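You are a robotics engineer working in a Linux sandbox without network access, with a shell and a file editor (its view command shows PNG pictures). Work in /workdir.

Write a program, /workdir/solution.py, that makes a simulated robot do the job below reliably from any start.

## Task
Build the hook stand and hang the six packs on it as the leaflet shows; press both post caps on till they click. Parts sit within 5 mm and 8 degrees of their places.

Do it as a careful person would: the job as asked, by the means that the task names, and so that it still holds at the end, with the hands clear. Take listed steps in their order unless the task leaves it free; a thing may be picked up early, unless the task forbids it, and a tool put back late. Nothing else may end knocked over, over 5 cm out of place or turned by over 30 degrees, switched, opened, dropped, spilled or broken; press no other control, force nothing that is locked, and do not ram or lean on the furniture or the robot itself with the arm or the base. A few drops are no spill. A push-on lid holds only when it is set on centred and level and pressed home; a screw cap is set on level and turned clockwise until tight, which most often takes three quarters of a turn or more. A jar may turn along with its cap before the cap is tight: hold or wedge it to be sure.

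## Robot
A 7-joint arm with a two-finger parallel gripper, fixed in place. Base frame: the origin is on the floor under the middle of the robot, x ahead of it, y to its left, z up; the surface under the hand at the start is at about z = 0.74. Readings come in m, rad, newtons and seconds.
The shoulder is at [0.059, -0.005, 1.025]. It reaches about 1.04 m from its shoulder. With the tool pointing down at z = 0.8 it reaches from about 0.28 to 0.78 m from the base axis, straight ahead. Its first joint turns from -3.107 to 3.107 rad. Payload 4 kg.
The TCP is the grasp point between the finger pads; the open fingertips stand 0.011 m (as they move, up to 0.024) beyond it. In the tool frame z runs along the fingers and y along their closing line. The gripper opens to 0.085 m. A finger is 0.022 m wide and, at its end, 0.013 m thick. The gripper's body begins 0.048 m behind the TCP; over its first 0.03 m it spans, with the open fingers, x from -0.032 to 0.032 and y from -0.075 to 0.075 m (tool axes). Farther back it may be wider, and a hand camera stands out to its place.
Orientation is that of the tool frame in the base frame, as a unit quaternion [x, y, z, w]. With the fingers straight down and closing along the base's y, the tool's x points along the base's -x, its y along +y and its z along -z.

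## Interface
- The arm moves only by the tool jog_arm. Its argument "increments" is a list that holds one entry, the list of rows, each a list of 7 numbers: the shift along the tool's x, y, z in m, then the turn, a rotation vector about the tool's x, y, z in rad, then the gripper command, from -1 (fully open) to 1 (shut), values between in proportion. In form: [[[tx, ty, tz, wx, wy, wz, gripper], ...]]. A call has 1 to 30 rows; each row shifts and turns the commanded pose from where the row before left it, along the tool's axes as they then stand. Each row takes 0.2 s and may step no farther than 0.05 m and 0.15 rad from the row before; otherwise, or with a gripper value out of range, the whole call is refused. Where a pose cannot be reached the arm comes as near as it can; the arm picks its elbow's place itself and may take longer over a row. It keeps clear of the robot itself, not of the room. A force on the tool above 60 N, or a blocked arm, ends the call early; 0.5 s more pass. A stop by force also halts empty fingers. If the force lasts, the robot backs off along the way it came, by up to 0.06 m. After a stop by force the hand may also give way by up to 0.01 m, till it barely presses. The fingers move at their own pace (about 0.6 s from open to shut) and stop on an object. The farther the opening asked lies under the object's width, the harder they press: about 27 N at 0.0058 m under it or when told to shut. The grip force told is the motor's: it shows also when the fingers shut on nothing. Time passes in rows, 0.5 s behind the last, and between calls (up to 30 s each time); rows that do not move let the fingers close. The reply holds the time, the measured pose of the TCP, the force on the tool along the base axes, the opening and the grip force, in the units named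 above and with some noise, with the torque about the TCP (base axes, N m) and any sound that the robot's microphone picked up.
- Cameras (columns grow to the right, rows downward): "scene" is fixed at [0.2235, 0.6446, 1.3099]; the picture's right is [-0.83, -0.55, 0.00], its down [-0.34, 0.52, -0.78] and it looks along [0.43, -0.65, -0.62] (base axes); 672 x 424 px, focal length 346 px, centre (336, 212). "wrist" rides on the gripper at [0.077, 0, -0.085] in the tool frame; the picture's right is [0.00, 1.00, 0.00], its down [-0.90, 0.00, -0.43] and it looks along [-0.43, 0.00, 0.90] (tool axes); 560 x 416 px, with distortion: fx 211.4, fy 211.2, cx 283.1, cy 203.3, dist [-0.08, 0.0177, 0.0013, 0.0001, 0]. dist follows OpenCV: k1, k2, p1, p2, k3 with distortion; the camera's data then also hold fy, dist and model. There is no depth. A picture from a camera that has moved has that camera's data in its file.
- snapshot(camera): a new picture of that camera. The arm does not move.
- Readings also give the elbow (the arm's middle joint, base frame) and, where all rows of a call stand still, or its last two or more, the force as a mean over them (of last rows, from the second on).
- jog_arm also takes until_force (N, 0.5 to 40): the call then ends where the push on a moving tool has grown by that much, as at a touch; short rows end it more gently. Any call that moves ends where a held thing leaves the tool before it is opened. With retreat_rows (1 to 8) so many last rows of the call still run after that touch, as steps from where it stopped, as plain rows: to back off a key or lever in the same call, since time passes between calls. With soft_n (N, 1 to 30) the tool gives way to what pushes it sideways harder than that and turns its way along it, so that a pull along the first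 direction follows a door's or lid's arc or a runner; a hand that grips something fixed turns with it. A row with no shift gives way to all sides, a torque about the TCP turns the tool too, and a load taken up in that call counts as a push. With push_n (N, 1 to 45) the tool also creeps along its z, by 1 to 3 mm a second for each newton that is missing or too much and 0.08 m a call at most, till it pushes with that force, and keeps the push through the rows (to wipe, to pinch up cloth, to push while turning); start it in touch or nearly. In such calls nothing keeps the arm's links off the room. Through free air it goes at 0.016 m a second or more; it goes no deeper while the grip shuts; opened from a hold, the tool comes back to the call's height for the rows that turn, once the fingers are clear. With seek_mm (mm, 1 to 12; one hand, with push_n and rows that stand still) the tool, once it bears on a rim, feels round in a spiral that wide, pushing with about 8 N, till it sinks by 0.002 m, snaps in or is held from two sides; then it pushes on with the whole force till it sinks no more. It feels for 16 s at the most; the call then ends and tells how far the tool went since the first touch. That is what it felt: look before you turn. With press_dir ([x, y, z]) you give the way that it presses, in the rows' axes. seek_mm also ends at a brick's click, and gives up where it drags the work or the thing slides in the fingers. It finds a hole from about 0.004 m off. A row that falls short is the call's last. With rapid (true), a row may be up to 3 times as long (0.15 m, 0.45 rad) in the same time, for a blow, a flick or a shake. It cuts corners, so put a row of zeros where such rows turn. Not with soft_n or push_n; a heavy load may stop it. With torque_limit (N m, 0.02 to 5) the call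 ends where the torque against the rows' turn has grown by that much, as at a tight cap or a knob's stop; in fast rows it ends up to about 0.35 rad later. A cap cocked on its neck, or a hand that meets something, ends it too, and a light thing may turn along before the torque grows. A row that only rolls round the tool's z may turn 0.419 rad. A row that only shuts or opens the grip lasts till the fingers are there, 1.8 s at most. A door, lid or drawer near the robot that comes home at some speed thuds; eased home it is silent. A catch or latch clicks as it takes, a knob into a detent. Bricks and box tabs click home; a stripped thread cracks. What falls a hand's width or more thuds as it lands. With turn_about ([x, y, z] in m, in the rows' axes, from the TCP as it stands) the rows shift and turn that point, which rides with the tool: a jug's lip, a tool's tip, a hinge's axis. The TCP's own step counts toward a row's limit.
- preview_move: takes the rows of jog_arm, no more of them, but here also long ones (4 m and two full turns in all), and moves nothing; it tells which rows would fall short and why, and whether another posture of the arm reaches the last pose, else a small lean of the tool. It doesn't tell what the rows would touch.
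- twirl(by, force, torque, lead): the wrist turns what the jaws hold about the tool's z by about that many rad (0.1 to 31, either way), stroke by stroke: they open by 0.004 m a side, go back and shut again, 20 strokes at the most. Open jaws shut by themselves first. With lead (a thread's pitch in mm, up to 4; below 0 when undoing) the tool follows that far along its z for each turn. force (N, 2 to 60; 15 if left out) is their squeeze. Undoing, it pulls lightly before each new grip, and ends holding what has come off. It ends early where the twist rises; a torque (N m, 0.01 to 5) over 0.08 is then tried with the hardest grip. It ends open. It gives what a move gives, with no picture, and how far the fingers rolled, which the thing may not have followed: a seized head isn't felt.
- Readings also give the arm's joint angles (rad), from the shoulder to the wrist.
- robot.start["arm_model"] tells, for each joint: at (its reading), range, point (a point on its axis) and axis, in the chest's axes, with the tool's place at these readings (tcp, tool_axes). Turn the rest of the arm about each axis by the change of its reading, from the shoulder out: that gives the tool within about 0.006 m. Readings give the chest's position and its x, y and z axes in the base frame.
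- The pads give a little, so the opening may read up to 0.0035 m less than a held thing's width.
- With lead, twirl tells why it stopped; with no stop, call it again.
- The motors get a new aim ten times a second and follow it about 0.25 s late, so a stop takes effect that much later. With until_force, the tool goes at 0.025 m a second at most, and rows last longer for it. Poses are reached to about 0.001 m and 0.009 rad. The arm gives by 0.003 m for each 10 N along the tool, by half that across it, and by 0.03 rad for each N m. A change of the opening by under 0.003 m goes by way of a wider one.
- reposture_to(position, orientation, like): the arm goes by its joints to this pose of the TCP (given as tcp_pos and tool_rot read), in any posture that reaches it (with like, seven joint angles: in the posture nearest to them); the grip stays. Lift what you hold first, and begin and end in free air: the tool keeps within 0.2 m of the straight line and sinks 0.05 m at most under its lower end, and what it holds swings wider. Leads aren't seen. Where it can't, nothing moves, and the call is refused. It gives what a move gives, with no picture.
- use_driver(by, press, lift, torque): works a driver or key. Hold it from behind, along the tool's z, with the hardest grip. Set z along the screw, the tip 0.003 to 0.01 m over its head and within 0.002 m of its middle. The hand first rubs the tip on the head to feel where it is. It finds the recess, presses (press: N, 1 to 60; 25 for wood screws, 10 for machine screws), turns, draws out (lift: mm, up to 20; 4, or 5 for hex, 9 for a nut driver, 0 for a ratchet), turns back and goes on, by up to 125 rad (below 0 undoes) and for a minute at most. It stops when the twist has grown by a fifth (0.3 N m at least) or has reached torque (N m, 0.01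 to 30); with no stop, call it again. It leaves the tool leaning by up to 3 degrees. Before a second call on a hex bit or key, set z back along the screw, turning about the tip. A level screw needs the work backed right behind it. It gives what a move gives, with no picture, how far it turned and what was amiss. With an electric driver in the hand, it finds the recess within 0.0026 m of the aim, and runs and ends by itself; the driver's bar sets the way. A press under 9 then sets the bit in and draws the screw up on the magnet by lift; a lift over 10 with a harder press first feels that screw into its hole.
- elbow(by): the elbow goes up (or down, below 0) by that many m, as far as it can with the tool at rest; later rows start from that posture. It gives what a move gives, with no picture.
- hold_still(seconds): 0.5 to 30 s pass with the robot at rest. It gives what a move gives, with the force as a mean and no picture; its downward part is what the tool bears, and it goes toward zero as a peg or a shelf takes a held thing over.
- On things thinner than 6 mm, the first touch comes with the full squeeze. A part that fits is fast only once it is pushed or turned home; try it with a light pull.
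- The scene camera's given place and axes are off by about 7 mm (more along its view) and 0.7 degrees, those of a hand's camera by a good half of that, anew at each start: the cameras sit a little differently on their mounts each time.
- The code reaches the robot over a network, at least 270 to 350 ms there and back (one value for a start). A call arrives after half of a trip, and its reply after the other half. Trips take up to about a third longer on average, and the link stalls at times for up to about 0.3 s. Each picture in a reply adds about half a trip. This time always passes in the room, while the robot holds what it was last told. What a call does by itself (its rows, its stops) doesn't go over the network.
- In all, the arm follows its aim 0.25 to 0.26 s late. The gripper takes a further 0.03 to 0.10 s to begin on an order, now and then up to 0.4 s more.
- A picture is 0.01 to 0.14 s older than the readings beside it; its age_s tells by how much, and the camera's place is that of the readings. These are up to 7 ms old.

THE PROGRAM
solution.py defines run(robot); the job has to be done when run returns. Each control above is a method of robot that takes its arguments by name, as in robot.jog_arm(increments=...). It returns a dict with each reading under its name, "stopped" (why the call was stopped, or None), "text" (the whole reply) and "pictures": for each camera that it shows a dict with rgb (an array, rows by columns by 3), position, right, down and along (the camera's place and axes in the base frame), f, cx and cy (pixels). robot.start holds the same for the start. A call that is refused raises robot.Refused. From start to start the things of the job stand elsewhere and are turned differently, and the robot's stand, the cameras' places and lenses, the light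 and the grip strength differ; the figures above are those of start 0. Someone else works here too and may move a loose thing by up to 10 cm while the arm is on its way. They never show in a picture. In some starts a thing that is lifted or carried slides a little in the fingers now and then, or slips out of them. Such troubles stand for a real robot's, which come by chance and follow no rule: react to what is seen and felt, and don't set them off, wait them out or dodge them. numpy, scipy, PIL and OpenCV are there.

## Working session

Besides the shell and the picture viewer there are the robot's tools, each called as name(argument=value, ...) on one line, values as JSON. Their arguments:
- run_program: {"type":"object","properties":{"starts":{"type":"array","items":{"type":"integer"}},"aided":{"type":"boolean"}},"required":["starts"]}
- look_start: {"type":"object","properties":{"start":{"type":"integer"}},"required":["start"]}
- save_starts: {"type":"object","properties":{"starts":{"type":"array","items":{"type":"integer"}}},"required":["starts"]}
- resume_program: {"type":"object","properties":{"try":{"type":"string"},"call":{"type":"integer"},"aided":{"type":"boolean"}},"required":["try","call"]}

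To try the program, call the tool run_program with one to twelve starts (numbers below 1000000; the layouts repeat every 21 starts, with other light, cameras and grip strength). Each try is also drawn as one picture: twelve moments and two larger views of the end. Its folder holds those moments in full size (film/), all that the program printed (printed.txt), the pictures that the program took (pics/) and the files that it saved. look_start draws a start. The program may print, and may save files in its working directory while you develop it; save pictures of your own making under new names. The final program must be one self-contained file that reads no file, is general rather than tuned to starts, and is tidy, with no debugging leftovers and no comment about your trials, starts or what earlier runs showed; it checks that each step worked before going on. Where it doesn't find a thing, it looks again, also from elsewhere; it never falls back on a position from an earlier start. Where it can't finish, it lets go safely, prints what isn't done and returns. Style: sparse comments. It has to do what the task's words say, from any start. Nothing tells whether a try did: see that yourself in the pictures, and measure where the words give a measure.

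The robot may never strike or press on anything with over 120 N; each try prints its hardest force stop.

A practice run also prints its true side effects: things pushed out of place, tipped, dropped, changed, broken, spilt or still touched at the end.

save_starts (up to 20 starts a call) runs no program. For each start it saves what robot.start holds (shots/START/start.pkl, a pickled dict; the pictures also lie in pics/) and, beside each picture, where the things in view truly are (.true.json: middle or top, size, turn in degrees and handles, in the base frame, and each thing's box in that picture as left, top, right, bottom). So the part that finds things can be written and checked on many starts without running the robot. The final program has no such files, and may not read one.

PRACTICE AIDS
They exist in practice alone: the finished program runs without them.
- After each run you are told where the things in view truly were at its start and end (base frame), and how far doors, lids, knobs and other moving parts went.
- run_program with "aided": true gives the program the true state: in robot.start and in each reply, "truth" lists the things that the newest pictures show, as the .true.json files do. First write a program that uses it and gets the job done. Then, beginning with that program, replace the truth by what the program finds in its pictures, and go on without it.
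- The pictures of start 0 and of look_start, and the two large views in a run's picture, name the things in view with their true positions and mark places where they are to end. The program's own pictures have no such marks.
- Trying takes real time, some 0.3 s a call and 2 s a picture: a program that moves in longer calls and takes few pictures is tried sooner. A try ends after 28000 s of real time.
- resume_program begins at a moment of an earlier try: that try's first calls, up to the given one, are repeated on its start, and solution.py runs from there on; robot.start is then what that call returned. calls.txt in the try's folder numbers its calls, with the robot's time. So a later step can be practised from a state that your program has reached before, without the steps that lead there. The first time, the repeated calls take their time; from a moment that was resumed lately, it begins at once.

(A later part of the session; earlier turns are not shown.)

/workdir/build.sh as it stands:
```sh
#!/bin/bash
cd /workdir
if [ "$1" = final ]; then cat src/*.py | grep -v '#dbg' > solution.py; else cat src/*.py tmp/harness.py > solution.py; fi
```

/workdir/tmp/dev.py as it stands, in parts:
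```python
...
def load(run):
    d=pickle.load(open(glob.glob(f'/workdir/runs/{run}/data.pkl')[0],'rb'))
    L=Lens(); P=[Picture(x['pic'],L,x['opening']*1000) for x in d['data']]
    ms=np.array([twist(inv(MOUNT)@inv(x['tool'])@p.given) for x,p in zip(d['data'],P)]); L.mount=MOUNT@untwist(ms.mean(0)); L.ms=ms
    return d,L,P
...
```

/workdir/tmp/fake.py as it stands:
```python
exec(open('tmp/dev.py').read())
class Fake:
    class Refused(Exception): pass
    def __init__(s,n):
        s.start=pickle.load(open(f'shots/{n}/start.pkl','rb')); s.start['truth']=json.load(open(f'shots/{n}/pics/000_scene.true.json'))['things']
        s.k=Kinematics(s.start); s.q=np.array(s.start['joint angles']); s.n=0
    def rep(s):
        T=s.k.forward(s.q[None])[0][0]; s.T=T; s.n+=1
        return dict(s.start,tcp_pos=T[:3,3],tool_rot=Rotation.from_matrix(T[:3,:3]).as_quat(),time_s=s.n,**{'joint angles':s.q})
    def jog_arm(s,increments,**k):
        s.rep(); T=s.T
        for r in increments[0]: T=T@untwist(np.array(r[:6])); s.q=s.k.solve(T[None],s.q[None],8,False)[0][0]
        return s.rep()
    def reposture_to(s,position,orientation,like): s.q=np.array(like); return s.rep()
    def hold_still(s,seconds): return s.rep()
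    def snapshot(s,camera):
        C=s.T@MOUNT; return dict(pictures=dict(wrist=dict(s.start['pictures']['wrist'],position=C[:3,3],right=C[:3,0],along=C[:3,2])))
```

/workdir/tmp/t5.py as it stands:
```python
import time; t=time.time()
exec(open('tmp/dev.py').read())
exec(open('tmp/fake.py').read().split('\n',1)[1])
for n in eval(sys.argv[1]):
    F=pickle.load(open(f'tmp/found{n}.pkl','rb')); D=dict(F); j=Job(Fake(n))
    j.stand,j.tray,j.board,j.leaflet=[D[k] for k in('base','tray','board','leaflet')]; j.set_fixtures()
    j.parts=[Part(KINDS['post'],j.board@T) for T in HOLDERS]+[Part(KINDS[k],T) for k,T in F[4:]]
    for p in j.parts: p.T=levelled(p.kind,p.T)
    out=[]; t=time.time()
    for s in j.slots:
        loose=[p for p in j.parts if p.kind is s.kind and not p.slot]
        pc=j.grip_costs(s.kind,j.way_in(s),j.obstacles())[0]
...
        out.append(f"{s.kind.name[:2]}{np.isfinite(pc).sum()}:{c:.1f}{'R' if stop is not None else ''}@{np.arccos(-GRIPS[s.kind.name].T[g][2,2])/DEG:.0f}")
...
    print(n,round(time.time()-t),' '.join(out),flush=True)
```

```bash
        pc=j.grip_costs(s.kind,j.way_in(s),j.obstacles())[0]
        plans=[j.plan(p,upward(p.T),pc) for p in loose]; k=int(np.argmin([p[0] for p in plans])); c,g,tw,q,stop=plans[k]; p=loose[k]
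        out.append(f"{s.kind.name[:2]}{np.isfinite(pc).sum()}:{c:.1f}{'R' if stop is not None else ''}@{np.arccos(-GRIPS[s.kind.name].T[g][2,2])/DEG:.0f}")
        p.T=j.way_in(s)[-1]@(DROOP if s.kind.name=='hook' else np.eye(4)); p.slot=s; s.part=p
    print(n,round(time.time()-t),' '.join(out),flush=True)
EOF
export OMP_NUM_THREADS=1 OPENBLAS_NUM_THREADS=1
(python3 tmp/t3.py "(0,1,2,3,5,7)" > tmp/o1 2>&1 &  python3 tmp/t3.py "(10,14,15,17,18,20)" > tmp/o2 2>&1; wait); cat tmp/o1 tmp/o2
```

```text
== 0 tray 0.68 [486. 377. 740.] 0.1 board 0.73 [ -22. -601.   -2.] leaf 0.82 [ 212. -338.    3.] 7.1
   sign 0.72 0,-1,-0 t7/0;   blue 0.60 1,0,0 t48/48|0.58 1,1,0 t0/0;   green 0.52 1,-1,1 t1/0|0.52 1,1,-0 t0/0;   orange 0.63 1,0,1 t1/0|0.58 1,0,0 t0/0
   cap 0.44 2,0,1 t92/0|0.28 3,-1,-7 t167/0;   bar 0.77 1,-0,-0 t2/0;   hook 0.69 1,1,-1 t4/4|0.63 1,1,-1 t5/5|0.45 0,-1,-0 t4/4|0.18 FALSE[792 250 764]
== 1 tray 0.71 [484. 426. 740.] 0.0 board 0.78 [   5. -600.   -3.] leaf 0.84 [ 222. -284.   -1.] 10.8
   sign 0.54 -2,0,-2 t2/0;   blue 0.53 -1,-0,0 t1/0|0.51 -1,-0,-1 t1/0;   green 0.62 -0,-0,0 t0/0|0.57 1,2,3 t26/25;   orange 0.67 -1,-1,0 t0/0|0.66 0,-1,-0 t0/0
   cap 0.72 0,0,1 t89/0|0.64 0,1,2 t6/0;   bar 0.54 -1,-1,-0 t1/0;   hook 0.46 1,-0,0 t1/1|0.44 2,-1,5 t88/90|0.39 FALSE[415 670 768]|0.36 1,-1,2 t11/9
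== 2 tray 0.75 [485. 376. 740.] 0.0 board 0.79 [  -1. -592.   -0.] leaf 0.8 [ 214. -282.    3.] 11.5
   sign 0.47 1,-1,-4 t5/0;   blue 0.56 -0,-1,1 t1/0|0.45 0,-1,-0 t1/0;   green 0.66 1,-0,0 t1/0|0.52 0,-1,0 t1/0;   orange 0.63 -0,-1,1 t0/0|0.58 -0,-1,1 t1/0
   cap 0.43 1,-3,1 t6/0|0.28 0,-0,0 t3/0;   bar 0.90 -0,-1,0 t0/0;   hook 0.70 0,-0,-1 t5/4|0.67 1,-1,0 t4/3|0.55 0,-1,2 t89/90
== 3 tray 0.71 [143. 603. 740.] 50.9 board 0.76 [ -54. -588.   -6.] leaf 0.79 [ 180. -302.  -10.] 8.2
   sign 0.55 -1,-2,1 t8/0;   blue 0.51 -1,2,-4 t2/0|0.32 -1,-1,5 t1/0;   green 0.61 -0,-1,0 t17/18|0.53 0,-1,0 t80/80;   orange 0.63 0,-1,2 t0/0|0.58 -0,-1,0 t1/0
   cap 0.55 0,-1,2 t85/0|0.42 1,-1,1 t90/0;   bar 0.60 -1,-1,1 t1/0;   hook 0.61 -0,-1,0 t3/4|0.54 -0,-1,-2 t4/4|0.32 FALSE[-72 723 781]|0.27 FALSE[-40 832 753]
== 5 tray 0.67 [146. 678. 740.] 45.1 board 0.73 [ -19. -603.   -6.] leaf 0.75 [ 221. -318.    2.] 12.0
   sign 0.53 0,-4,-3 t7/0;   blue 0.67 -1,-2,0 t1/0|0.64 -1,-1,-0 t0/0;   green 0.65 -2,-0,1 t3/0|0.61 -0,-1,-0 t1/0;   orange 0.59 -1,0,1 t0/0|0.41 12,2,-14 t78/0
   cap 0.79 -1,-1,-5 t173/0|0.70 -2,1,-4 t160/0;   bar 0.87 -0,-1,-0 t0/0|0.11 FALSE[413 455 767];   hook 0.54 -1,-2,-0 t4/4|0.51 0,-0,-1 t4/4|0.42 FALSE[ 71 863 766]|0.40 -1,-3,2 t7/4
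== 7 tray 0.76 [573. -40. 740.] -45.0 board 0.71 [   2. -592.    0.] leaf 0.81 [ 212. -318.    4.] 7.2
   sign 0.61 0,1,2 t6/0;   blue 0.71 -0,0,1 t1/0|0.55 -1,0,1 t1/0;   green 0.59 -0,-0,-0 t10/10|0.53 -1,0,0 t0/0|0.10 FALSE[ 432 -520  771];   orange 0.56 -1,1,4 t0/0|0.54 -0,0,0 t1/0
   cap 0.81 0,2,2 t10/0|0.76 2,0,3 t89/0|0.15 FALSE[573 179 754];   bar 0.57 -1,0,0 t1/0|0.11 FALSE[ 101 -289  774];   hook 0.69 -0,1,-0 t4/4|0.62 -1,-0,-1 t5/4|0.50 0,0,-0 t4/4|0.26 FALSE[614 149 763]
== 10 tray 0.78 [535. 328. 740.] 0.1 board 0.82 [  -1. -592.   -0.] leaf 0.71 [ 193. -310.    3.] 10.7
   sign 0.61 1,0,-0 t5/0;   blue 0.60 1,1,0 t0/0|0.56 1,1,1 t1/0;   green 0.59 0,1,1 t1/0|0.55 -0,1,1 t1/0;   orange 0.65 1,1,0 t1/0|0.60 0,1,0 t0/0
   cap 0.56 2,0,1 t3/0|0.38 1,2,1 t87/0;   bar 0.53 0,0,0 t2/0;   hook 0.62 1,-0,-1 t81/78|0.61 1,1,-2 t3/4|0.45 -2,1,-0 t4/4|0.29 FALSE[363 321 780]
== 14 tray 0.68 [535. 376. 740.] 0.1 board 0.78 [  13. -591.   -0.] leaf 0.09 [ 219. -349.   -2.] 8.0
   sign 0.71 1,-3,-1 t7/0;   blue 0.60 1,-1,-0 t0/0|0.55 0,-1,-1 t1/0;   green 0.58 -0,-1,0 t1/0|0.54 2,-1,1 t95/90;   orange 0.74 -0,-2,1 t1/0|0.58 0,-2,0 t0/0
   cap 0.73 2,-1,-5 t173/0|0.60 2,-2,2 t15/0;   bar 0.76 1,-1,-0 t0/0;   hook 0.67 0,-1,-2 t84/83|0.57 2,-2,1 t90/90|0.21 FALSE[745 506 764]|0.18 -0,-0,-2 t4/2
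== 15 tray 0.79 [536. 476. 740.] -0.0 board 0.75 [   1. -592.    0.] leaf 0.7 [ 210. -302.    0.] 14.5
   sign 0.59 1,0,2 t7/0;   blue 0.68 1,-1,1 t1/0|0.59 2,2,3 t50/50;   green 0.64 1,-1,1 t1/0|0.49 -1,-0,1 t3/0;   orange 0.70 1,-1,-0 t0/0|0.69 1,-1,2 t93/90
   cap 0.73 2,-1,0 t2/0|0.50 1,-1,2 t25/0|0.10 FALSE[314 439 751];   bar 0.41 2,-0,2 t1/0;   hook 0.63 1,-1,-0 t4/4|0.51 1,-0,-1 t5/4|0.36 -1,-1,-0 t4/4|0.11 FALSE[456 710 776]
== 17 tray 0.77 [147. 609. 740.] 45.0 board 0.79 [   0. -592.   -0.] leaf 0.79 [ 204. -254.    0.] 5.4
   sign 0.70 0,1,1 t6/0;   blue 0.60 -0,0,1 t45/46|0.47 -1,1,-2 t1/0;   green 0.65 -1,1,1 t1/0|0.55 -0,-1,1 t1/0;   orange 0.64 0,1,-1 t0/0|0.61 -1,-0,1 t1/0
   cap 0.56 -1,0,1 t6/0|0.22 -0,-1,1 t90/0;   bar 0.71 1,-0,-1 t2/0;   hook 0.65 1,-0,0 t89/93|0.45 -0,-2,-1 t5/4|0.33 -1,0,-0 t4/4|0.25 FALSE[216 433 764]
== 18 tray 0.83 [436. 426. 740.] 0.0 board 0.74 [  -0. -591.    0.] leaf 0.83 [ 215. -282.    0.] 5.5
   sign 0.57 1,-1,-1 t7/0;   blue 0.63 1,-2,0 t0/0|0.55 1,-1,3 t9/10;   green 0.62 2,0,2 t89/83|0.54 1,-1,0 t1/0;   orange 0.70 1,-1,-0 t0/0|0.61 1,-2,0 t0/0
   cap 0.65 0,-0,0 t2/0|0.60 1,-3,-1 t24/0;   bar 0.86 1,-2,0 t0/0;   hook 0.61 2,-2,-0 t4/4|0.52 1,-1,-1 t5/5|0.31 FALSE[637 233 777]|0.26 0,-3,5 t91/104
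== 20 tray 0.75 [433. 428. 740.] 0.1 board 0.76 [ -10. -595.   -3.] leaf 0.77 [ 197. -331.    0.] 8.0
   sign 0.55 -2,1,-0 t6/0;   blue 0.52 -2,1,-1 t1/0|0.44 5,2,1 t5/15;   green 0.64 -2,1,2 t2/0|0.47 -2,1,1 t2/0;   orange 0.68 -2,1,0 t0/0|0.59 -2,1,0 t1/0
   cap 0.32 -3,1,1 t90/0|0.29 -2,1,-0 t90/90|0.19 FALSE[340 255 765];   bar 0.60 -2,0,-0 t1/0|0.10 FALSE[190  77 755];   hook 0.72 -3,0,-2 t10/13|0.65 -1,1,-1 t4/4|0.55 -1,1,-0 t4/4
```

```bash
cd /workdir && export OMP_NUM_THREADS=1 OPENBLAS_NUM_THREADS=1
(python3 tmp/t5.py "(0,1,2,3,5,7)" > tmp/o1 2>&1 &  python3 tmp/t5.py "(10,14,15,17,18,20)" > tmp/o2 2>&1; wait); cat tmp/o1 tmp/o2
```

```text
0 54 po46:0.2@0 po48:0.3@0 ba40:0.8@0 ca29:5.1@90 ca29:inf@0 ho49:1.3@0 ho46:1.3@0 ho52:3.4@15 bl47:1.1@20 or38:1.7@30 gr56:1.8@30 bl107:2.8@50 or95:1.9@35 gr121:inf@0 si26:0.5@0
1 68 po48:0.2@0 po40:0.2@0 ba50:0.7@0 ca29:1.2@0 ca29:4.5@55 ho52:4.4@60 ho56:4.7@0 ho51:5.9R@30 bl32:1.1@20 or18:2.3@25 gr7:2.4@25 bl74:0.7@0 or22:2.8@0 gr10:4.1@25 si27:0.4@0
2 63 po48:0.2@0 po42:0.2@0 ba50:2.0@15 ca29:0.7@0 ca29:0.8@0 ho52:1.3@0 ho56:1.3@0 ho51:inf@45 bl32:1.1@20 or24:2.4@0 gr12:2.5@30 bl65:1.2@0 or34:2.5@30 gr17:2.6@0 si27:0.4@0
3 53 po48:0.2@0 po48:0.3@0 ba50:0.6@0 ca29:4.8@90 ca29:5.4@90 ho50:1.1@0 ho54:2.1@30 ho49:inf@45 bl32:1.1@20 or27:2.1@25 gr25:5.6R@20 bl65:0.6@0 or53:2.2@0 gr54:inf@0 si27:0.3@0
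5 56 po47:0.2@0 po48:0.5@0 ba46:0.8@0 ca29:inf@0 ca29:inf@0 ho42:1.5@0 ho49:1.5@15 ho52:inf@45 bl32:1.3@20 or39:2.3@25 gr37:1.7@30 bl67:3.2@40 or88:inf@0 gr80:1.8@30 si27:0.5@0
7 69 po48:0.3@0 po42:0.3@0 ba50:0.7@0 ca29:1.5@15 ca29:5.3@90 ho52:1.3@0 ho55:1.4@15 ho50:3.0@30 bl12:1.3@10 or4:2.3@0 gr2:3.6@10 bl16:1.6@10 or4:6.1R@20 gr4:3.1@0 si27:0.4@0
10 70 po48:0.3@0 po48:0.4@0 ba50:0.6@0 ca29:0.7@0 ca29:3.8@55 ho52:1.1@0 ho56:1.4@15 ho51:35.2R@90 bl26:1.0@20 or22:2.0@25 gr21:1.9@25 bl47:0.6@0 or36:2.2@0 gr38:2.2@0 si27:0.3@0
14 62 po48:0.2@0 po48:0.3@0 ba50:0.7@0 ca29:1.2@0 ca29:inf@0 ho50:4.0@30 ho49:34.9R@90 ho52:35.1R@90 bl29:1.0@20 or30:1.8@30 gr39:1.8@30 bl49:0.6@0 or70:2.1@0 gr88:inf@0 si27:0.5@0
15 59 po46:0.4@15 po46:0.1@0 ba50:1.0@0 ca23:1.3@15 ca29:0.9@0 ho36:2.0@30 ho43:2.0@15 ho46:6.0R@45 bl42:1.0@20 or41:1.8@25 gr32:2.0@25 bl97:3.4@60 or94:4.4@75 gr71:2.2@0 si27:0.5@0
17 62 po46:0.2@0 po48:0.4@0 ba42:0.7@0 ca29:1.2@0 ca29:5.2@90 ho49:1.4@0 ho48:1.4@0 ho52:35.9R@90 bl37:0.9@20 or38:1.7@30 gr42:1.7@30 bl89:5.4@60 or106:1.9@25 gr94:1.8@30 si27:0.4@0
18 69 po48:0.2@0 po41:0.2@0 ba50:2.3@0 ca29:1.9@15 ca29:2.3@30 ho52:0.9@0 ho56:4.1@0 ho51:inf@45 bl32:1.6@20 or10:2.3@0 gr2:3.4@20 bl66:2.0@35 or13:2.6@0 gr4:36.8R@110 si27:0.4@0
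20 58 po48:0.4@0 po48:0.5@0 ba50:0.8@0 ca29:3.6@55 ca29:5.6@90 ho52:1.3@0 ho56:1.4@15 ho51:3.4@15 bl42:1.1@20 or24:2.6@0 gr5:2.6@25 bl95:0.7@0 or38:2.6@0 gr10:2.3@0 si27:0.5@0
```

```bash
cd /workdir && ./build.sh && python3 -c "import solution"
```

```text
(no output)
```

run_program(starts=[105,106,109,111,112,120], aided=true)

```text
start 105: the program ran to its end; ended at 41 s after 21 calls; force stops 0; side effects: none; picture: runs/011_start105/film.png
truly, at the start (base frame, m): hook stand base middle [0.509, 0.039, 0.763], turned 177.0 degrees; notched bar middle [0.465, -0.153, 0.763], turned -1.0 degrees; stand post middle [0.502, -0.286, 0.845], turned -91.0 degrees; stand post middle [0.582, -0.288, 0.845], turned -91.0 degrees; display hook middle [0.726, 0.488, 0.758], turned 107.0 degrees; rim block pack middle [0.685, 0.266, 0.78], turned 92.0 degrees; rim block pack middle [0.418, 0.171, 0.789], turned 119.0 degrees; display hook middle [0.495, 0.479, 0.765], turned -158.0 degrees; drain powder pack middle [0.559, 0.205, 0.789], turned 77.0 degrees; drain powder pack middle [0.496, 0.189, 0.789], turned -137.0 degrees; display hook middle [0.534, 0.321, 0.766], turned -112.0 degrees; camphor tablet pack middle [0.349, 0.203, 0.789], turned 110.0 degrees; camphor tablet pack middle [0.76, 0.315, 0.789], turned -140.0 degrees; header sign middle [0.463, -0.218, 0.801], turned -1.0 degrees; post cap middle [0.614, -0.306, 0.758], turned 6.0 degrees; post cap middle [0.385, -0.079, 0.75], turned 172.0 degrees
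truly, at the end (base frame, m): hook stand base middle [0.509, 0.039, 0.763], turned 177.0 degrees; notched bar middle [0.465, -0.153, 0.763], turned -1.0 degrees; stand post middle [0.502, -0.286, 0.845], turned -91.0 degrees; stand post middle [0.582, -0.288, 0.845], turned -91.0 degrees; display hook middle [0.726, 0.488, 0.758], turned 107.0 degrees; rim block pack middle [0.685, 0.266, 0.78], turned 92.0 degrees; rim block pack middle [0.418, 0.171, 0.789], turned 119.0 degrees; display hook middle [0.495, 0.479, 0.765], turned -158.0 degrees; drain powder pack middle [0.559, 0.205, 0.789], turned 77.0 degrees; drain powder pack middle [0.496, 0.189, 0.789], turned -137.0 degrees; display hook middle [0.534, 0.321, 0.766], turned -112.0 degrees; camphor tablet pack middle [0.349, 0.203, 0.789], turned 110.0 degrees; camphor tablet pack middle [0.76, 0.315, 0.789], turned -140.0 degrees; header sign middle [0.463, -0.218, 0.801], turned -1.0 degrees; post cap middle [0.614, -0.306, 0.758], turned 6.0 degrees; post cap middle [0.385, -0.079, 0.75], turned 172.0 degrees
Not done: the arm found no way

start 106: the program ran to its end; ended at 43 s after 22 calls; force stops 0; side effects: none; picture: runs/011_start106/film.png
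truly, at the start (base frame, m): hook stand base middle [0.52, 0.111, 0.763], turned -93.0 degrees; notched bar middle [0.494, -0.103, 0.763], turned -3.0 degrees; stand post middle [0.526, -0.237, 0.845], turned -93.0 degrees; stand post middle [0.606, -0.242, 0.845], turned -93.0 degrees; display hook middle [0.271, 0.396, 0.746], turned -99.0 degrees; rim block pack middle [0.452, 0.296, 0.789], turned 180.0 degrees; rim block pack middle [0.461, 0.47, 0.797], turned 96.0 degrees; display hook middle [0.631, 0.268, 0.761], turned -176.0 degrees; drain powder pack middle [0.33, 0.086, 0.789], turned -111.0 degrees; drain powder pack middle [0.333, 0.195, 0.789], turned 154.0 degrees; display hook middle [0.636, 0.553, 0.761], turned 110.0 degrees; camphor tablet pack middle [0.42, 0.576, 0.789], turned -24.0 degrees; camphor tablet pack middle [0.306, 0.556, 0.789], turned 80.0 degrees; header sign middle [0.49, -0.168, 0.801], turned -3.0 degrees; post cap middle [0.39, 0.019, 0.75], turned 179.0 degrees; post cap middle [0.346, -0.32, 0.75], turned 168.0 degrees
truly, at the end (base frame, m): hook stand base middle [0.52, 0.111, 0.763], turned -93.0 degrees; notched bar middle [0.494, -0.103, 0.763], turned -3.0 degrees; stand post middle [0.526, -0.237, 0.845], turned -93.0 degrees; stand post middle [0.606, -0.242, 0.845], turned -93.0 degrees; display hook middle [0.271, 0.396, 0.746], turned -99.0 degrees; rim block pack middle [0.452, 0.296, 0.789], turned 180.0 degrees; rim block pack middle [0.461, 0.47, 0.797], turned 96.0 degrees; display hook middle [0.631, 0.268, 0.761], turned -176.0 degrees; drain powder pack middle [0.33, 0.086, 0.789], turned -111.0 degrees; drain powder pack middle [0.333, 0.195, 0.789], turned 154.0 degrees; display hook middle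 [0.636, 0.553, 0.761], turned 110.0 degrees; camphor tablet pack middle [0.42, 0.576, 0.789], turned -24.0 degrees; camphor tablet pack middle [0.306, 0.556, 0.789], turned 80.0 degrees; header sign middle [0.49, -0.168, 0.801], turned -3.0 degrees; post cap middle [0.39, 0.019, 0.75], turned 179.0 degrees; post cap middle [0.346, -0.32, 0.75], turned 168.0 degrees
Not done: the arm found no way

start 109: the program ran to its end; ended at 38 s after 21 calls; force stops 0; side effects: none; picture: runs/011_start109/film.png
truly, at the start (base frame, m): hook stand base middle [0.53, 0.125, 0.763], turned -90.0 degrees; notched bar middle [0.494, -0.101, 0.763], turned 1.0 degrees; stand post middle [0.536, -0.232, 0.845], turned -89.0 degrees; stand post middle [0.616, -0.232, 0.845], turned -89.0 degrees; display hook middle [0.521, 0.355, 0.766], turned -99.0 degrees; rim block pack middle [0.479, 0.54, 0.797], turned 32.0 degrees; rim block pack middle [0.633, 0.541, 0.797], turned -99.0 degrees; display hook middle [0.461, 0.449, 0.766], turned 175.0 degrees; drain powder pack middle [0.305, 0.357, 0.794], turned -180.0 degrees; drain powder pack middle [0.741, 0.43, 0.789], turned -88.0 degrees; display hook middle [0.627, 0.177, 0.758], turned 0.0 degrees; camphor tablet pack middle [0.364, 0.241, 0.789], turned 17.0 degrees; camphor tablet pack middle [0.343, 0.574, 0.789], turned 176.0 degrees; header sign middle [0.495, -0.166, 0.801], turned 1.0 degrees; post cap middle [0.389, 0.117, 0.75], turned 109.0 degrees; post cap middle [0.418, -0.012, 0.75], turned 9.0 degrees
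truly, at the end (base frame, m): hook stand base middle [0.53, 0.125, 0.763], turned -90.0 degrees; notched bar middle [0.494, -0.101, 0.763], turned 1.0 degrees; stand post middle [0.536, -0.232, 0.845], turned -89.0 degrees; stand post middle [0.616, -0.232, 0.845], turned -89.0 degrees; display hook middle [0.521, 0.355, 0.766], turned -99.0 degrees; rim block pack middle [0.479, 0.54, 0.797], turned 32.0 degrees; rim block pack middle [0.633, 0.541, 0.797], turned -99.0 degrees; display hook middle [0.461, 0.449, 0.766], turned 175.0 degrees; drain powder pack middle [0.305, 0.357, 0.794], turned -180.0 degrees; drain powder pack middle [0.741, 0.43, 0.789], turned -88.0 degrees; display hook middle [0.627, 0.177, 0.758], turned 0.0 degrees; camphor tablet pack middle [0.364, 0.241, 0.789], turned 17.0 degrees; camphor tablet pack middle [0.343, 0.574, 0.789], turned 176.0 degrees; header sign middle [0.495, -0.166, 0.801], turned 1.0 degrees; post cap middle [0.389, 0.117, 0.75], turned 109.0 degrees; post cap middle [0.418, -0.012, 0.75], turned 9.0 degrees
Not done: the arm found no way

start 111: the program ran to its end; ended at 61 s after 31 calls; force stops 0; side effects: none; picture: runs/011_start111/film.png
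truly, at the start (base frame, m): hook stand base middle [0.377, 0.461, 0.763], turned -46.0 degrees; notched bar middle [0.481, 0.276, 0.763], turned 45.0 degrees; stand post middle [0.602, 0.211, 0.845], turned -45.0 degrees; stand post middle [0.659, 0.267, 0.845], turned -45.0 degrees; display hook middle [0.101, 0.739, 0.766], turned 91.0 degrees; rim block pack middle [0.235, 0.617, 0.797], turned -101.0 degrees; rim block pack middle [0.192, 0.685, 0.797], turned -68.0 degrees; display hook middle [0.202, 0.816, 0.75], turned -56.0 degrees; drain powder pack middle [0.271, 0.29, 0.789], turned 129.0 degrees; drain powder pack middle [0.261, 0.391, 0.789], turned 88.0 degrees; display hook middle [0.54, 0.461, 0.758], turned 57.0 degrees; camphor tablet pack middle [0.163, 0.363, 0.789], turned 53.0 degrees; camphor tablet pack middle [0.12, 0.433, 0.789], turned 14.0 degrees; header sign middle [0.527, 0.23, 0.801], turned 45.0 degrees; post cap middle [0.626, 0.109, 0.75], turned -13.0 degrees; post cap middle [0.46, 0.021, 0.75], turned -128.0 degrees
truly, at the end (base frame, m): hook stand base middle [0.377, 0.461, 0.763], turned -46.0 degrees; notched bar middle [0.481, 0.276, 0.763], turned 45.0 degrees; stand post middle [0.602, 0.211, 0.845], turned -45.0 degrees; stand post middle [0.659, 0.267, 0.845], turned -45.0 degrees; display hook middle [0.101, 0.739, 0.766], turned 91.0 degrees; rim block pack middle [0.235, 0.617, 0.797], turned -101.0 degrees; rim block pack middle [0.192, 0.685, 0.797], turned -68.0 degrees; display hook middle [0.202, 0.816, 0.75], turned -56.0 degrees; drain powder pack middle [0.271, 0.29, 0.789], turned 129.0 degrees; drain powder pack middle [0.261, 0.391, 0.789], turned 88.0 degrees; display hook middle [0.54, 0.461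, 0.758], turned 57.0 degrees; camphor tablet pack middle [0.163, 0.363, 0.789], turned 53.0 degrees; camphor tablet pack middle [0.12, 0.433, 0.789], turned 14.0 degrees; header sign middle [0.527, 0.23, 0.801], turned 45.0 degrees; post cap middle [0.626, 0.109, 0.75], turned -13.0 degrees; post cap middle [0.46, 0.021, 0.75], turned -128.0 degrees
Not done: the arm found no way

start 112: the program ran to its end; ended at 1522 s after 651 calls; force stops 0; side effects: none; picture: runs/011_start112/film.png
truly, at the start (base frame, m): hook stand base middle [0.388, -0.265, 0.763], turned -133.0 degrees; notched bar middle [0.205, -0.41, 0.763], turned -45.0 degrees; stand post middle [0.14, -0.532, 0.845], turned -135.0 degrees; stand post middle [0.196, -0.588, 0.845], turned -135.0 degrees; display hook middle [0.547, -0.069, 0.766], turned 124.0 degrees; rim block pack middle [0.323, -0.03, 0.789], turned 89.0 degrees; rim block pack middle [0.478, 0.129, 0.789], turned 6.0 degrees; display hook middle [0.769, -0.096, 0.758], turned -39.0 degrees; drain powder pack middle [0.17, -0.183, 0.789], turned 118.0 degrees; drain powder pack middle [0.578, 0.17, 0.789], turned 110.0 degrees; display hook middle [0.599, -0.126, 0.766], turned 114.0 degrees; camphor tablet pack middle [0.339, -0.109, 0.789], turned 50.0 degrees; camphor tablet pack middle [0.58, -0.254, 0.793], turned 63.0 degrees; header sign middle [0.159, -0.456, 0.801], turned -45.0 degrees; post cap middle [-0.03, -0.442, 0.75], turned 86.0 degrees; post cap middle [0.133, -0.241, 0.75], turned 71.0 degrees
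truly, at the end (base frame, m): hook stand base middle [0.388, -0.265, 0.763], turned -133.0 degrees; notched bar middle [0.417, -0.292, 0.912], turned 47.0 degrees; stand post middle [0.331, -0.386, 0.845], turned -24.0 degrees; stand post middle [0.504, -0.198, 0.845], turned -103.0 degrees; display hook middle [0.436, -0.201, 0.918], turned -133.0 degrees; rim block pack middle [0.323, -0.03, 0.789], turned 89.0 degrees; rim block pack middle [0.478, 0.129, 0.789], turned 6.0 degrees; display hook middle [0.769, -0.096, 0.758], turned -39.0 degrees; drain powder pack middle [0.17, -0.183, 0.789], turned 118.0 degrees; drain powder pack middle [0.578, 0.17, 0.789], turned 110.0 degrees; display hook middle [0.382, -0.26, 0.918], turned -133.0 degrees; camphor tablet pack middle [0.339, -0.109, 0.789], turned 50.0 degrees; camphor tablet pack middle [0.58, -0.254, 0.793], turned 63.0 degrees; header sign middle [-0.006, -0.508, 0.788], turned -90.0 degrees; post cap middle [0.331, -0.386, 0.941], turned 120.0 degrees; post cap middle [0.504, -0.198, 0.941], turned -176.0 degrees
Not done: a hook would not go to its place

start 120: the program ran to its end; ended at 842 s after 338 calls; force stops 0; side effects: none; picture: runs/011_start120/film.png
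truly, at the start (base frame, m): hook stand base middle [0.615, 0.187, 0.763], turned -98.0 degrees; notched bar middle [0.385, -0.034, 0.763], turned 101.0 degrees; stand post middle [0.575, -0.177, 0.845], turned -90.0 degrees; stand post middle [0.655, -0.177, 0.845], turned -90.0 degrees; display hook middle [0.749, 0.467, 0.758], turned 173.0 degrees; rim block pack middle [0.543, 0.424, 0.797], turned -157.0 degrees; rim block pack middle [0.439, 0.637, 0.779], turned -25.0 degrees; display hook middle [0.777, 0.567, 0.758], turned 55.0 degrees; drain powder pack middle [0.477, 0.171, 0.789], turned 6.0 degrees; drain powder pack middle [0.319, 0.431, 0.75], turned 31.0 degrees; display hook middle [0.582, 0.545, 0.766], turned 105.0 degrees; camphor tablet pack middle [0.613, 0.394, 0.797], turned -67.0 degrees; camphor tablet pack middle [0.437, 0.26, 0.789], turned -93.0 degrees; header sign middle [0.535, -0.11, 0.801], turned 0.0 degrees; post cap middle [0.715, -0.128, 0.75], turned 146.0 degrees; post cap middle [0.531, -0.184, 0.758], turned -92.0 degrees
truly, at the end (base frame, m): hook stand base middle [0.615, 0.187, 0.763], turned -98.0 degrees; notched bar middle [0.654, 0.182, 0.912], turned 82.0 degrees; stand post middle [0.637, 0.055, 0.845], turned -68.0 degrees; stand post middle [0.672, 0.309, 0.845], turned -22.0 degrees; display hook middle [0.749, 0.467, 0.758], turned 173.0 degrees; rim block pack middle [0.543, 0.424, 0.797], turned -157.0 degrees; rim block pack middle [0.439, 0.637, 0.779], turned -25.0 degrees; display hook middle [0.777, 0.567, 0.758], turned 55.0 degrees; drain powder pack middle [0.477, 0.171, 0.789], turned 6.0 degrees; drain powder pack middle [0.319, 0.431, 0.75], turned 31.0 degrees; display hook middle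 [0.582, 0.545, 0.766], turned 105.0 degrees; camphor tablet pack middle [0.613, 0.394, 0.797], turned -67.0 degrees; camphor tablet pack middle [0.437, 0.26, 0.789], turned -93.0 degrees; header sign middle [0.535, -0.11, 0.801], turned 0.0 degrees; post cap middle [0.737, -0.214, 0.75], turned 144.0 degrees; post cap middle [0.531, -0.184, 0.758], turned -92.0 degrees
Not done: a post cap would not go to its place
```

```bash
cd /workdir; cut -c1-200 runs/011_start105/log.txt; python3 - <<'EOF'
import pickle
for n in (105,106,111):
    d=pickle.load(open(f'/workdir/runs/011_start{n}/rec.pkl','rb'))
    for k,c in enumerate(d['calls']):
        if 'refused' in c[2]: print(n,k+1,c[1],c[2]['refused'][:300])
EOF
```

```text
4 9s c9 base 0.75 
13 28s c12 fixtures 0.67 0.69 
21 40s c13 end 
105 14 {'position': [0.2771588607271285, -0.1986119140495496, 1.0467320854726685], 'like': [-0.8057229289884832, -0.26143426299103917, 0.004768908714016027, 2.1329515605713283, -0.07761481494089503, 0.9325244786114831, 0.22444627532423414], 'orientation': [0.9380187406471141, -0.30114641009074644, 0.16334505829677928, 0.052441146195328366]} it found no way there; nothing moved
105 16 {'position': [0.2771588607271285, -0.1986119140495496, 1.0467320854726685], 'like': [-0.8057229289884832, -0.26143426299103917, 0.004768908714016027, 2.1329515605713283, -0.07761481494089503, 0.9325244786114831, 0.22444627532423414], 'orientation': [0.9380187406471141, -0.30114641009074644, 0.16334505829677928, 0.052441146195328366]} it found no way there; nothing moved
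105 17 {'position': [0.3116888705943256, -0.20553426734646263, 1.0708504172727527], 'like': [-0.6628614644942417, -0.20221713149551956, 0.07288445435700801, 2.013975780285664, -0.05980740747044752, 0.9887622393057416, 0.18822313766211707], 'orientation': [0.9448796996381318, -0.27807230071155215, 0.16705995397674156, 0.04437477398282387]} it found no way there; nothing moved
106 15 {'position': [0.28187078914112423, -0.1459589853539707, 1.0468030474210268], 'like': [-0.649107356977971, -0.34038974005981854, 0.0049582574852020415, 2.178866258573011, -0.06961114354985536, 0.9643170888547412, 0.20485456015562745], 'orientation': [0.9570357810795823, -0.23377517372281637, 0.16665665479638925, 0.04070922863845758]} it found no way there; nothing moved
106 17 {'position': [0.28187078914112423, -0.1459589853539707, 1.0468030474210268], 'like': [-0.649107356977971, -0.34038974005981854, 0.0049582574852020415, 2.178866258573011, -0.06961114354985536, 0.9643170888547412, 0.20485456015562745], 'orientation': [0.9570357810795823, -0.23377517372281637, 0.16665665479638925, 0.04070922863845758]} it found no way there; nothing moved
106 18 {'position': [0.3250393227482717, -0.15403571789182507, 1.073661645622543], 'like': [-0.5245536784889855, -0.25219487002990926, 0.05497912874260102, 2.0399331292865055, -0.05680557177492768, 1.0101585444273706, 0.1669272800778137], 'orientation': [0.9615541165288942, -0.21257986614641805, 0.1710044871226908, 0.0313200715103628]} it found no way there; nothing moved
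111 23 {'position': [0.05317127408581937, 0.38609555333344336, 0.9643868432366064], 'like': [1.8526091432913387, 0.2058966095515737, 0.001159283616608752, 1.9780757352786689, 0.4254692446119728, 0.9006072763148556, -1.5363473764265263], 'orientation': [0.9450787726065676, 0.2781985472359345, 0.16457448078281847, -0.04844504267048532]} it found no way there; nothing moved
111 25 {'position': [0.05317127408581937, 0.38609555333344336, 0.9643868432366064], 'like': [1.8526091432913387, 0.2058966095515737, 0.001159283616608752, 1.9780757352786689, 0.4254692446119728, 0.9006072763148556, -1.5363473764265263], 'orientation': [0.9450787726065676, 0.2781985472359345, 0.16457448078281847, -0.04844504267048532]} it found no way there; nothing moved
111 27 {'position': [0.05317127408581937, 0.38609555333344336, 0.9643868432366064], 'like': [1.8526091432913387, 0.2058966095515737, 0.001159283616608752, 1.9780757352786689, 0.4254692446119728, 0.9006072763148556, -1.5363473764265263], 'orientation': [0.9450787726065676, 0.2781985472359345, 0.16457448078281847, -0.04844504267048532]} it found no way there; nothing moved
```

```bash
cd /workdir && cut -c1-190 runs/011_start120/log.txt | tail -n +12
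```

```text
65 172s c73 candidate bar 0.14 [0.945 0.300 0.769] 
65 172s c73 candidate bar 0.00 [0.892 0.071 0.765] 
74 198s c78 candidate bar 0.10 [1.039 0.215 0.759] 
74 198s c78 candidate bar 0.10 [0.948 0.300 0.757] 
74 198s c78 candidate bar 0.00 [0.893 0.164 0.766] 
81 218s c83 candidate bar 0.03 [0.552 0.223 0.754] 
81 218s c83 candidate bar 0.03 [0.558 0.268 0.779] 
81 218s c83 candidate bar 0.03 [0.536 0.241 0.776] 
87 236s c87 candidate bar 0.11 [0.894 0.084 0.784] 
87 236s c87 candidate bar 0.01 [0.576 0.107 0.779] 
87 236s c87 candidate bar 0.00 [0.516 0.053 0.740] 
94 254s c91 candidate bar 0.06 [0.584 0.267 0.791] 
94 254s c91 candidate bar 0.04 [0.870 0.281 0.752] 
94 254s c91 candidate bar 0.00 [0.699 0.301 0.740] 
100 269s c95 candidate bar 0.07 [0.765 0.133 0.788] 
106 284s c101 candidate bar 0.93 [0.386 -0.034 0.748] 
112 302s c103 inspect bar 0.30 0.30  <err 3.2,0.4,0.9 t11/0>
112 302s c103 survey 
112 302s c103 --- a post 
120 330s c114 inspect post 0.48  <err 0.9,-0.6,0.0 t0/0>
120 330s c114 neighbour post 0.50 0.38  <err 0.8,-0.2,0.0 t0/0>
120 330s c115 neighbour sign 0.79 1.61  <err 0.2,0.4,-0.7 t6/0>
120 330s c120 plan post 0.41 4 False 46 0.14 
125 346s c121 pick post 4 0.53 [0.3 11.6] [-0.2 -0.8 0.1 -6.7 1.2 12.8]  <err 0.8,-0.8,0.1 t0/0>
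127 351s c121 grip True 16 38.40 0.10 [0.400 -0.100 -0.500] [0.4 -0.3 3.2 -1.0 -0.7 -0.0] 
129 353s c121 TROUBLE the fingers did not get hold of the part None 
130 355s c121 --- a post 
138 378s c133 inspect post 0.47  <err 1.1,-0.3,0.4 t0/0>
138 378s c133 neighbour post 0.48 0.74  <err 1.0,-0.1,-0.1 t0/0>
138 378s c133 neighbour sign 0.76 1.23  <err 0.1,0.4,-0.3 t6/0>
138 378s c138 plan post 0.43 4 False 46 0.14 
143 393s c140 pick post 4 0.58 [0.9 10.9] [0.1 0.2 0.0 2.0 -1.3 34.2]  <err 1.0,-0.3,0.4 t0/0>
149 403s c140 grip False 16 15.60 19.80 [-0.500 0.700 0.000] [-0.5 0.1 0.4 2.2 1.3 -0.1] 
155 416s c140 in hand 0.62 [-0.1 0.0 -0.1 -0.4 -3.8 0.0] 0.67 [0.5 0.2 0.3 -0.3 -10.3 0.4]  <err 0.9,-0.3,1.2 t0/0>
155 416s c141 stand 0.73 0.21 [0.059 -0.121 0.000 -0.001 -0.001 -0.666] 
160 426s c141 in False [0.6 -0.6 -0.5 -1.6 6.5 -1.1] 0.61 [-2.0 -0.6 7.3] False 
175 455s c143 placed post 0.43 0.47 0.15 [0.2 -0.1 -0.3 2.4 -1.2 -29.5]  <err 1.2,-0.5,-0.1 t0/0>
175 455s c143 --- a post 
183 476s c148 inspect post 0.48  <err 0.9,-1.0,-0.1 t0/0>
183 476s c149 neighbour sign 0.76 1.23  <err -0.1,0.1,-0.2 t6/0>
183 476s c155 plan post 0.19 1 False 46 0.10 
188 493s c157 pick post 1 0.48 [0.9 8.5] [0.3 0.6 0.8 -1.2 -1.5 10.5]  <err 1.1,-0.2,0.7 t0/0>
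193 501s c158 grip False 16 16.20 20.30 [0.000 0.200 0.100] [0.2 -0.4 0.1 -4.0 2.0 0.4] 
199 512s c158 in hand 0.71 [0.0 0.0 0.0 0.3 -1.7 -0.0] 0.73 [-0.1 0.1 0.6 0.8 -2.0 -0.0]  <err 1.4,0.1,1.4 t0/0>
199 512s c159 stand 0.90 0.53 [0.416 -0.256 -0.003 -0.001 -0.006 0.346] 
204 522s c159 in True [-0.6 -0.8 -1.1 -1.6 4.0 -1.2] 1.06 [0.900 -0.400 0.700] False 
215 547s c161 placed post 0.46 1.37 0.85 [-0.7 -0.7 -0.9 -0.8 14.9 -2.0]  <err 1.1,-0.8,-0.6 t1/0>
215 547s c161 --- the notched bar 
221 559s c164 inspect bar 0.48 0.65  <err 1.0,0.2,0.1 t0/0>
221 559s c164 neighbour sign 0.82 1.13  <err 1.6,0.3,0.9 t7/0>
221 559s c164 plan bar 0.99 30 False 50 0.14 
225 566s c165 pick bar 30 0.86 [0.6 3.1] [-0.213 0.059 -0.132 0.854 0.197 -0.780]  <err 1.0,-0.0,-0.1 t0/0>
230 576s c165 grip False 6 6.10 19.30 [0.400 -0.200 -0.800] [0.6 -0.3 -0.1 0.2 -0.5 3.1] 
232 581s c166 TROUBLE the part left the fingers None 
233 583s c166 --- the notched bar 
240 596s c171 candidate bar 0.40 [0.197 0.026 0.772] 
240 596s c171 candidate bar 0.14 [0.381 -0.012 0.778] 
240 596s c171 candidate bar 0.06 [0.556 0.203 0.770] 
246 616s c175 candidate bar 0.68 [0.381 -0.014 0.748] 
252 631s c178 inspect bar 0.35 0.35  <err 3.2,0.5,0.9 t11/3>
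252 631s c178 plan bar 1.82 12 False 50 0.14 
257 643s c179 pick bar 12 0.42 [2.0 191.3] [-0.083 0.150 -0.206 0.074 -0.251 -0.946]  <err 3.1,0.4,0.7 t11/3>
262 652s c179 grip False 6 5.70 19.80 [-0.500 -0.200 0.600] [0.4 -0.3 -0.1 -1.0 4.9 0.3] 
268 666s c181 in hand 0.52 [-0.0 0.1 0.0 -0.4 -0.7 2.9] 0.66 [0.3 0.1 1.4 -1.0 24.7 3.8]  <err 0.6,0.2,0.5 t0/0>
268 666s c181 stand 0.92 0.60 [0.422 -0.308 0.002 -0.001 -0.001 -1.256] 
273 676s c181 in False [0.4 -0.8 1.3 -6.5 8.9 2.0] -1.30 [-0.1 -0.5 6.2] False 
285 696s c183 placed bar 0.35 0.95 0.69 [0.2 -0.7 -0.0 11.6 0.6 -3.4]  <err 1.4,-0.4,0.3 t1/0>
285 696s c183 --- a post cap 
292 721s c189 inspect cap 0.69 0.66  <err 1.2,0.2,1.3 t4/0>
292 721s c192 plan cap 1.92 9 False 23 0.33 
297 733s c193 pick cap 9 0.00 [0.000 0.000] [-0.8 0.0 0.2 -12.4 39.2 11.9]  <err 0.8,0.3,1.5 t2/0>
297 733s c193 TROUBLE the part has moved None 
298 736s c193 --- a post cap 
306 760s c198 inspect cap 0.68 0.70  <err 1.0,-0.1,1.0 t4/0>
306 760s c201 plan cap 1.52 7 False 23 0.34 
310 774s c202 pick cap 7 0.00 [0.000 0.000] [-0.5 0.3 0.4 1.7 42.0 -2.7]  <err 0.9,0.2,1.4 t2/0>
310 774s c202 TROUBLE the part has moved None 
311 776s c202 --- a post cap 
319 800s c208 inspect cap 0.72 0.73  <err 1.0,-0.4,0.9 t5/0>
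319 800s c211 plan cap 1.57 8 False 23 0.35 
323 812s c212 pick cap 8 0.81 [0.5 9.2] [-0.1 0.7 0.2 8.6 -5.6 0.7]  <err 1.0,0.3,1.1 t1/0>
329 822s c212 grip False 22 0.00 16.50 [-0.300 -0.100 -0.100] [0.1 0.8 -0.3 0.9 1.0 -4.9] 
331 825s c212 TROUBLE the fingers did not get hold of the part None 
338 841s c212 end 
```

```bash
cd /workdir && cut -c1-170 runs/011_start112/log.txt | grep -v "stand \|in hand\| grip " | tail -n +3
```

```text
50 113s c26 sign 0.64 
50 113s c32 blue 0.59 0.58 0.00 
50 113s c39 green 0.55 0.52 0.05 0.01 
50 113s c44 orange 0.66 0.62 0.00 0.00 
50 113s c48 cap 0.52 0.47 0.00 0.00 
50 113s c54 bar 0.49 0.06 
50 113s c66 hook 0.60 0.56 0.48 0.17 0.16 0.12 0.09 0.08 
50 113s c66 survey 
50 113s c66 --- a post 
58 160s c78 inspect post 0.47  <err -2.6,-0.3,-0.1 t0/0>
58 160s c78 neighbour post 0.49 0.43  <err -1.3,-0.8,0.0 t0/0>
58 160s c79 neighbour sign 0.69 3.45  <err -0.9,-0.8,-1.8 t4/0>
65 175s c81 inspect sign 0.74 0.79  <err -1.6,-0.0,0.2 t7/0>
65 175s c81 neighbour bar 0.48 0.10  <err -1.5,-0.8,0.4 t0/0>
65 175s c88 plan post 0.24 1 False 48 0.15 
70 194s c91 pick post 1 0.44 [0.9 12.1] [0.7 1.0 0.9 1.3 -2.3 25.0]  <err -1.7,0.0,0.8 t0/0>
106 272s c99 in True [0.9 0.2 -1.3 -1.5 3.4 1.2] 1.31 [0.200 -0.200 0.800] False 
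120 300s c101 placed post 0.13 6.98 2.65 [-3.3 5.7 2.2 -8.6 45.4 -5.0]  <err -89.0,-74.0,65.0 t3/108>
130 327s c105 placed post 0.13 3.75 3.91 [6.6 -6.2 1.7 -59.7 -33.1 8.6]  <err -95.7,-71.0,64.4 t4/108>
130 327s c105 --- a post 
138 356s c113 inspect post 0.44  <err -1.9,-0.7,0.0 t0/0>
138 356s c113 neighbour sign 0.82 1.12  <err -1.2,-0.0,-0.9 t5/0>
138 356s c114 neighbour bar 0.63 0.14  <err -1.6,-0.8,0.3 t1/0>
138 356s c120 plan post 0.23 1 False 48 0.14 
143 373s c122 pick post 1 0.42 [0.8 11.8] [0.7 1.3 -0.0 6.4 -3.9 -6.0]  <err -1.2,-0.4,-0.0 t0/0>
182 454s c130 in False [0.6 0.0 0.1 2.2 0.5 -5.3] -0.07 [-1.3 2.1 9.0] False 
197 483s c133 placed post 0.41 0.69 0.72 [0.7 -0.1 0.0 5.6 -11.2 -16.7]  <err -1.2,-0.7,-0.1 t1/0>
197 483s c133 --- a post 
206 502s c139 candidate post 0.17 [0.691 -0.061 0.757] 
206 502s c139 candidate post 0.01 [0.261 -0.071 0.761] 
206 502s c139 candidate post 0.00 [0.581 -0.274 0.740] 
214 524s c144 candidate post 0.17 [0.693 0.017 0.741] 
214 524s c144 candidate post 0.15 [0.647 0.057 0.751] 
214 524s c144 candidate post 0.07 [0.315 -0.257 0.754] 
222 543s c148 candidate post 0.55 [0.532 -0.153 0.813] 
228 555s c150 inspect post 0.64  <err -1.4,-0.6,0.3 t108/108>
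228 555s c150 neighbour hook 0.00 3.26  <err -16.9,-12.8,-0.1 t5/0>
236 570s c153 inspect hook 0.03 0.04  <err -5.1,-3.5,0.3 t1/0>
242 586s c157 candidate hook 0.68 [0.570 -0.131 0.748] 
250 608s c159 inspect hook 0.23 0.14  <err 0.5,-1.5,0.7 t4/0>
250 608s c159 candidate hook 0.14 [0.649 0.027 0.770] 
250 608s c159 candidate hook 0.10 [0.825 0.034 0.766] 
257 623s c165 candidate hook 0.50 [0.570 -0.131 0.748] 
265 643s c169 inspect hook 0.36 0.35  <err -2.1,0.0,-0.1 t1/0>
265 643s c169 neighbour hook 0.42 0.71  <err -1.9,-0.1,-0.6 t4/4>
265 643s c173 plan post 4.00 40 False 42 0.06 
271 661s c174 pick post 40 0.65 [0.3 5.4] [0.2 -0.1 -0.0 -0.2 -0.7 -74.3]  <err -1.4,-0.5,0.3 t108/108>
296 726s c180 set down stopped in row 10: the force on the tool changed by as much as was asked; the commanded pose now lies on the row's line, as far along as the tool g
299 730s c180 --- a post 
308 754s c188 inspect post 0.53  <err -1.1,-0.1,-0.0 t0/0>
308 754s c188 neighbour sign 0.69 1.33  <err -0.6,0.2,-0.6 t7/0>
308 754s c195 plan post 0.14 0 False 42 0.08 
312 768s c196 pick post 0 0.39 [0.2 3.1] [-0.3 -0.2 0.0 -1.9 3.2 49.7]  <err -1.1,-0.1,-0.0 t0/0>
327 796s c198 in True [0.9 0.3 -0.3 0.7 -0.3 -1.8] 0.31 [-0.400 0.600 -0.400] False 
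341 824s c200 placed post 0.42 0.82 1.41 [-1.9 0.4 -0.5 8.9 23.0 37.0]  <err -1.7,-0.9,-0.5 t1/0>
341 824s c200 --- the notched bar 
348 844s c204 inspect bar 0.33 0.34  <err -1.6,-0.9,0.1 t180/0>
348 844s c205 neighbour sign 0.56 0.71  <err -1.6,0.2,0.9 t3/0>
348 844s c205 plan bar inf 0 False 50 0.08 
355 862s c207 inspect sign 0.78 0.78  <err -1.7,-0.1,0.9 t7/0>
355 862s c209 make room sign 32.14 
360 873s c210 pick sign 6 0.97 [0.7 88.8] [-0.2 -6.3 0.3 -125.3 2.7 0.3]  <err -1.5,0.0,0.9 t7/0>
371 895s c211 set down stopped in row 9: the force on the tool changed by as much as was asked; the commanded pose now lies on the row's line, as far along as the tool go
381 910s c214 inspect bar 0.34 0.50  <err -1.5,-0.6,0.5 t0/0>
381 910s c215 plan bar 0.46 13 False 50 0.08 
385 918s c216 pick bar 13 0.56 [0.2 2.8] [-0.1 -0.1 -0.0 -2.0 3.0 0.1]  <err -1.5,-0.6,0.5 t0/0>
400 948s c217 in True [-0.4 1.5 0.9 -6.9 -1.1 3.5] -0.87 [0.200 0.100 0.100] False 
411 970s c219 placed bar 0.14 0.86 0.70 [0.2 -0.7 0.0 12.2 -0.6 -0.9]  <err -1.2,-0.2,-0.0 t1/1>
418 992s c221 placed bar 0.21 1.28 1.06 [-0.2 -0.6 0.9 18.5 -0.8 -0.3]  <err -1.0,0.1,0.9 t1/1>
418 992s c221 --- a post cap 
425 1013s c230 inspect cap 0.67 0.57  <err -1.7,0.4,0.7 t2/0>
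425 1013s c231 neighbour orange 0.64 0.25  <err -1.7,0.3,0.1 t0/0>
425 1013s c235 plan cap 1.42 10 False 29 0.30 
429 1027s c236 pick cap 10 0.88 [0.4 2.7] [-0.3 0.1 -0.2 6.2 22.1 18.0]  <err -1.8,0.4,0.5 t1/0>
468 1116s c250 in False [0.3 0.4 -0.3 1.5 3.5 0.3] 0.21 [0.7 0.6 9.9] True 
480 1136s c252 placed cap 0.67 0.99 1.69 [0.4 0.6 -0.2 -18.3 23.2 -31.2]  <err -1.3,-0.9,-0.3 t2/0>
480 1136s c252 --- a post cap 
488 1160s c258 inspect cap 0.38 0.69  <err -0.3,-0.4,2.2 t8/0>
488 1160s c258 neighbour sign 0.66 1.53  <err -1.7,0.2,2.7 t7/0>
488 1160s c263 plan cap 1.66 10 False 29 0.28 
493 1174s c263 pick cap 10 0.76 [0.5 5.4] [-0.1 0.3 -0.6 -21.0 -9.6 -15.0]  <err -0.6,0.1,1.5 t1/0>
510 1203s c264 in False [0.0 -1.4 0.1 3.6 -7.6 -2.7] -0.06 [-1.7 0.4 10.5] True 
524 1228s c266 placed cap 0.81 0.94 1.31 [0.6 -0.1 -0.5 20.8 9.4 -31.5]  <err -2.0,-0.0,-0.5 t1/0>
524 1228s c266 --- a hook 
532 1252s c271 inspect hook 0.53 0.53  <err -1.2,-0.9,-0.5 t4/4>
532 1252s c271 neighbour hook 0.56 2.40  <err -1.7,0.2,-0.1 t4/4>
532 1252s c272 plan hook 1.15 11 False 52 0.64 
536 1258s c274 pick hook 11 0.60 [0.4 26.2] [0.0 0.0 0.3 4.8 -1.4 -1.8]  <err -1.0,-1.0,-0.4 t4/4>
553 1304s c279 in True [0.0 -0.5 -0.3 8.8 -2.7 -3.6] 0.26 [-0.600 0.000 -0.100] False 
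566 1329s c283 placed hook 0.33 1.09 0.34 [1.2 -0.4 0.5 2.2 -2.3 -5.0]  <err -1.9,-0.5,-0.2 t3/3>
566 1329s c283 --- a hook 
574 1347s c289 inspect hook 0.49 0.50  <err -1.9,0.0,-0.2 t4/4>
574 1347s c290 plan hook 0.98 10 False 56 0.42 
579 1359s c291 pick hook 10 0.60 [0.8 9.6] [-0.1 0.2 -0.0 4.5 4.9 -1.6]  <err -2.0,-0.0,-0.5 t4/4>
594 1396s c296 in False [-0.9 0.6 0.5 -9.8 5.2 3.2] -0.48 [-0.2 0.2 8.6] False 
606 1418s c299 placed hook 0.54 1.05 0.41 [0.4 -0.7 -0.1 5.8 -1.1 4.0]  <err -1.9,-0.1,-1.0 t3/3>
606 1418s c299 --- a hook 
613 1438s c302 inspect hook 0.65 0.65  <err -1.7,-0.3,-0.4 t4/4>
613 1438s c304 plan hook 1.23 6 False 50 0.62 
617 1445s c305 pick hook 6 0.02 [2.4 105.9] [-0.2 0.2 -0.0 -1.1 2.3 2.6]  <err -1.6,-0.1,-0.3 t4/4>
617 1445s c305 TROUBLE the part has moved None 
618 1448s c305 --- a hook 
626 1468s c309 inspect hook 0.49 0.49  <err -0.2,-1.1,-0.1 t4/4>
626 1468s c310 plan hook 1.25 7 False 49 0.50 
631 1478s c311 pick hook 7 0.12 [4.0 65.8] [-0.5 -0.2 0.0 5.4 12.7 -30.5]  <err -1.7,-0.3,-0.4 t4/4>
631 1478s c311 TROUBLE the part has moved None 
632 1481s c311 --- a hook 
640 1500s c315 inspect hook 0.65 0.65  <err -1.8,-0.4,-0.3 t4/4>
640 1500s c316 plan hook 1.24 6 False 50 0.62 
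644 1508s c318 pick hook 6 0.01 [2.4 105.8] [-0.085 0.156 -0.055 -0.428 -0.829 1.382]  <err -1.7,-0.2,-0.3 t4/4>
644 1508s c318 TROUBLE the part has moved None 
651 1522s c318 end 
```

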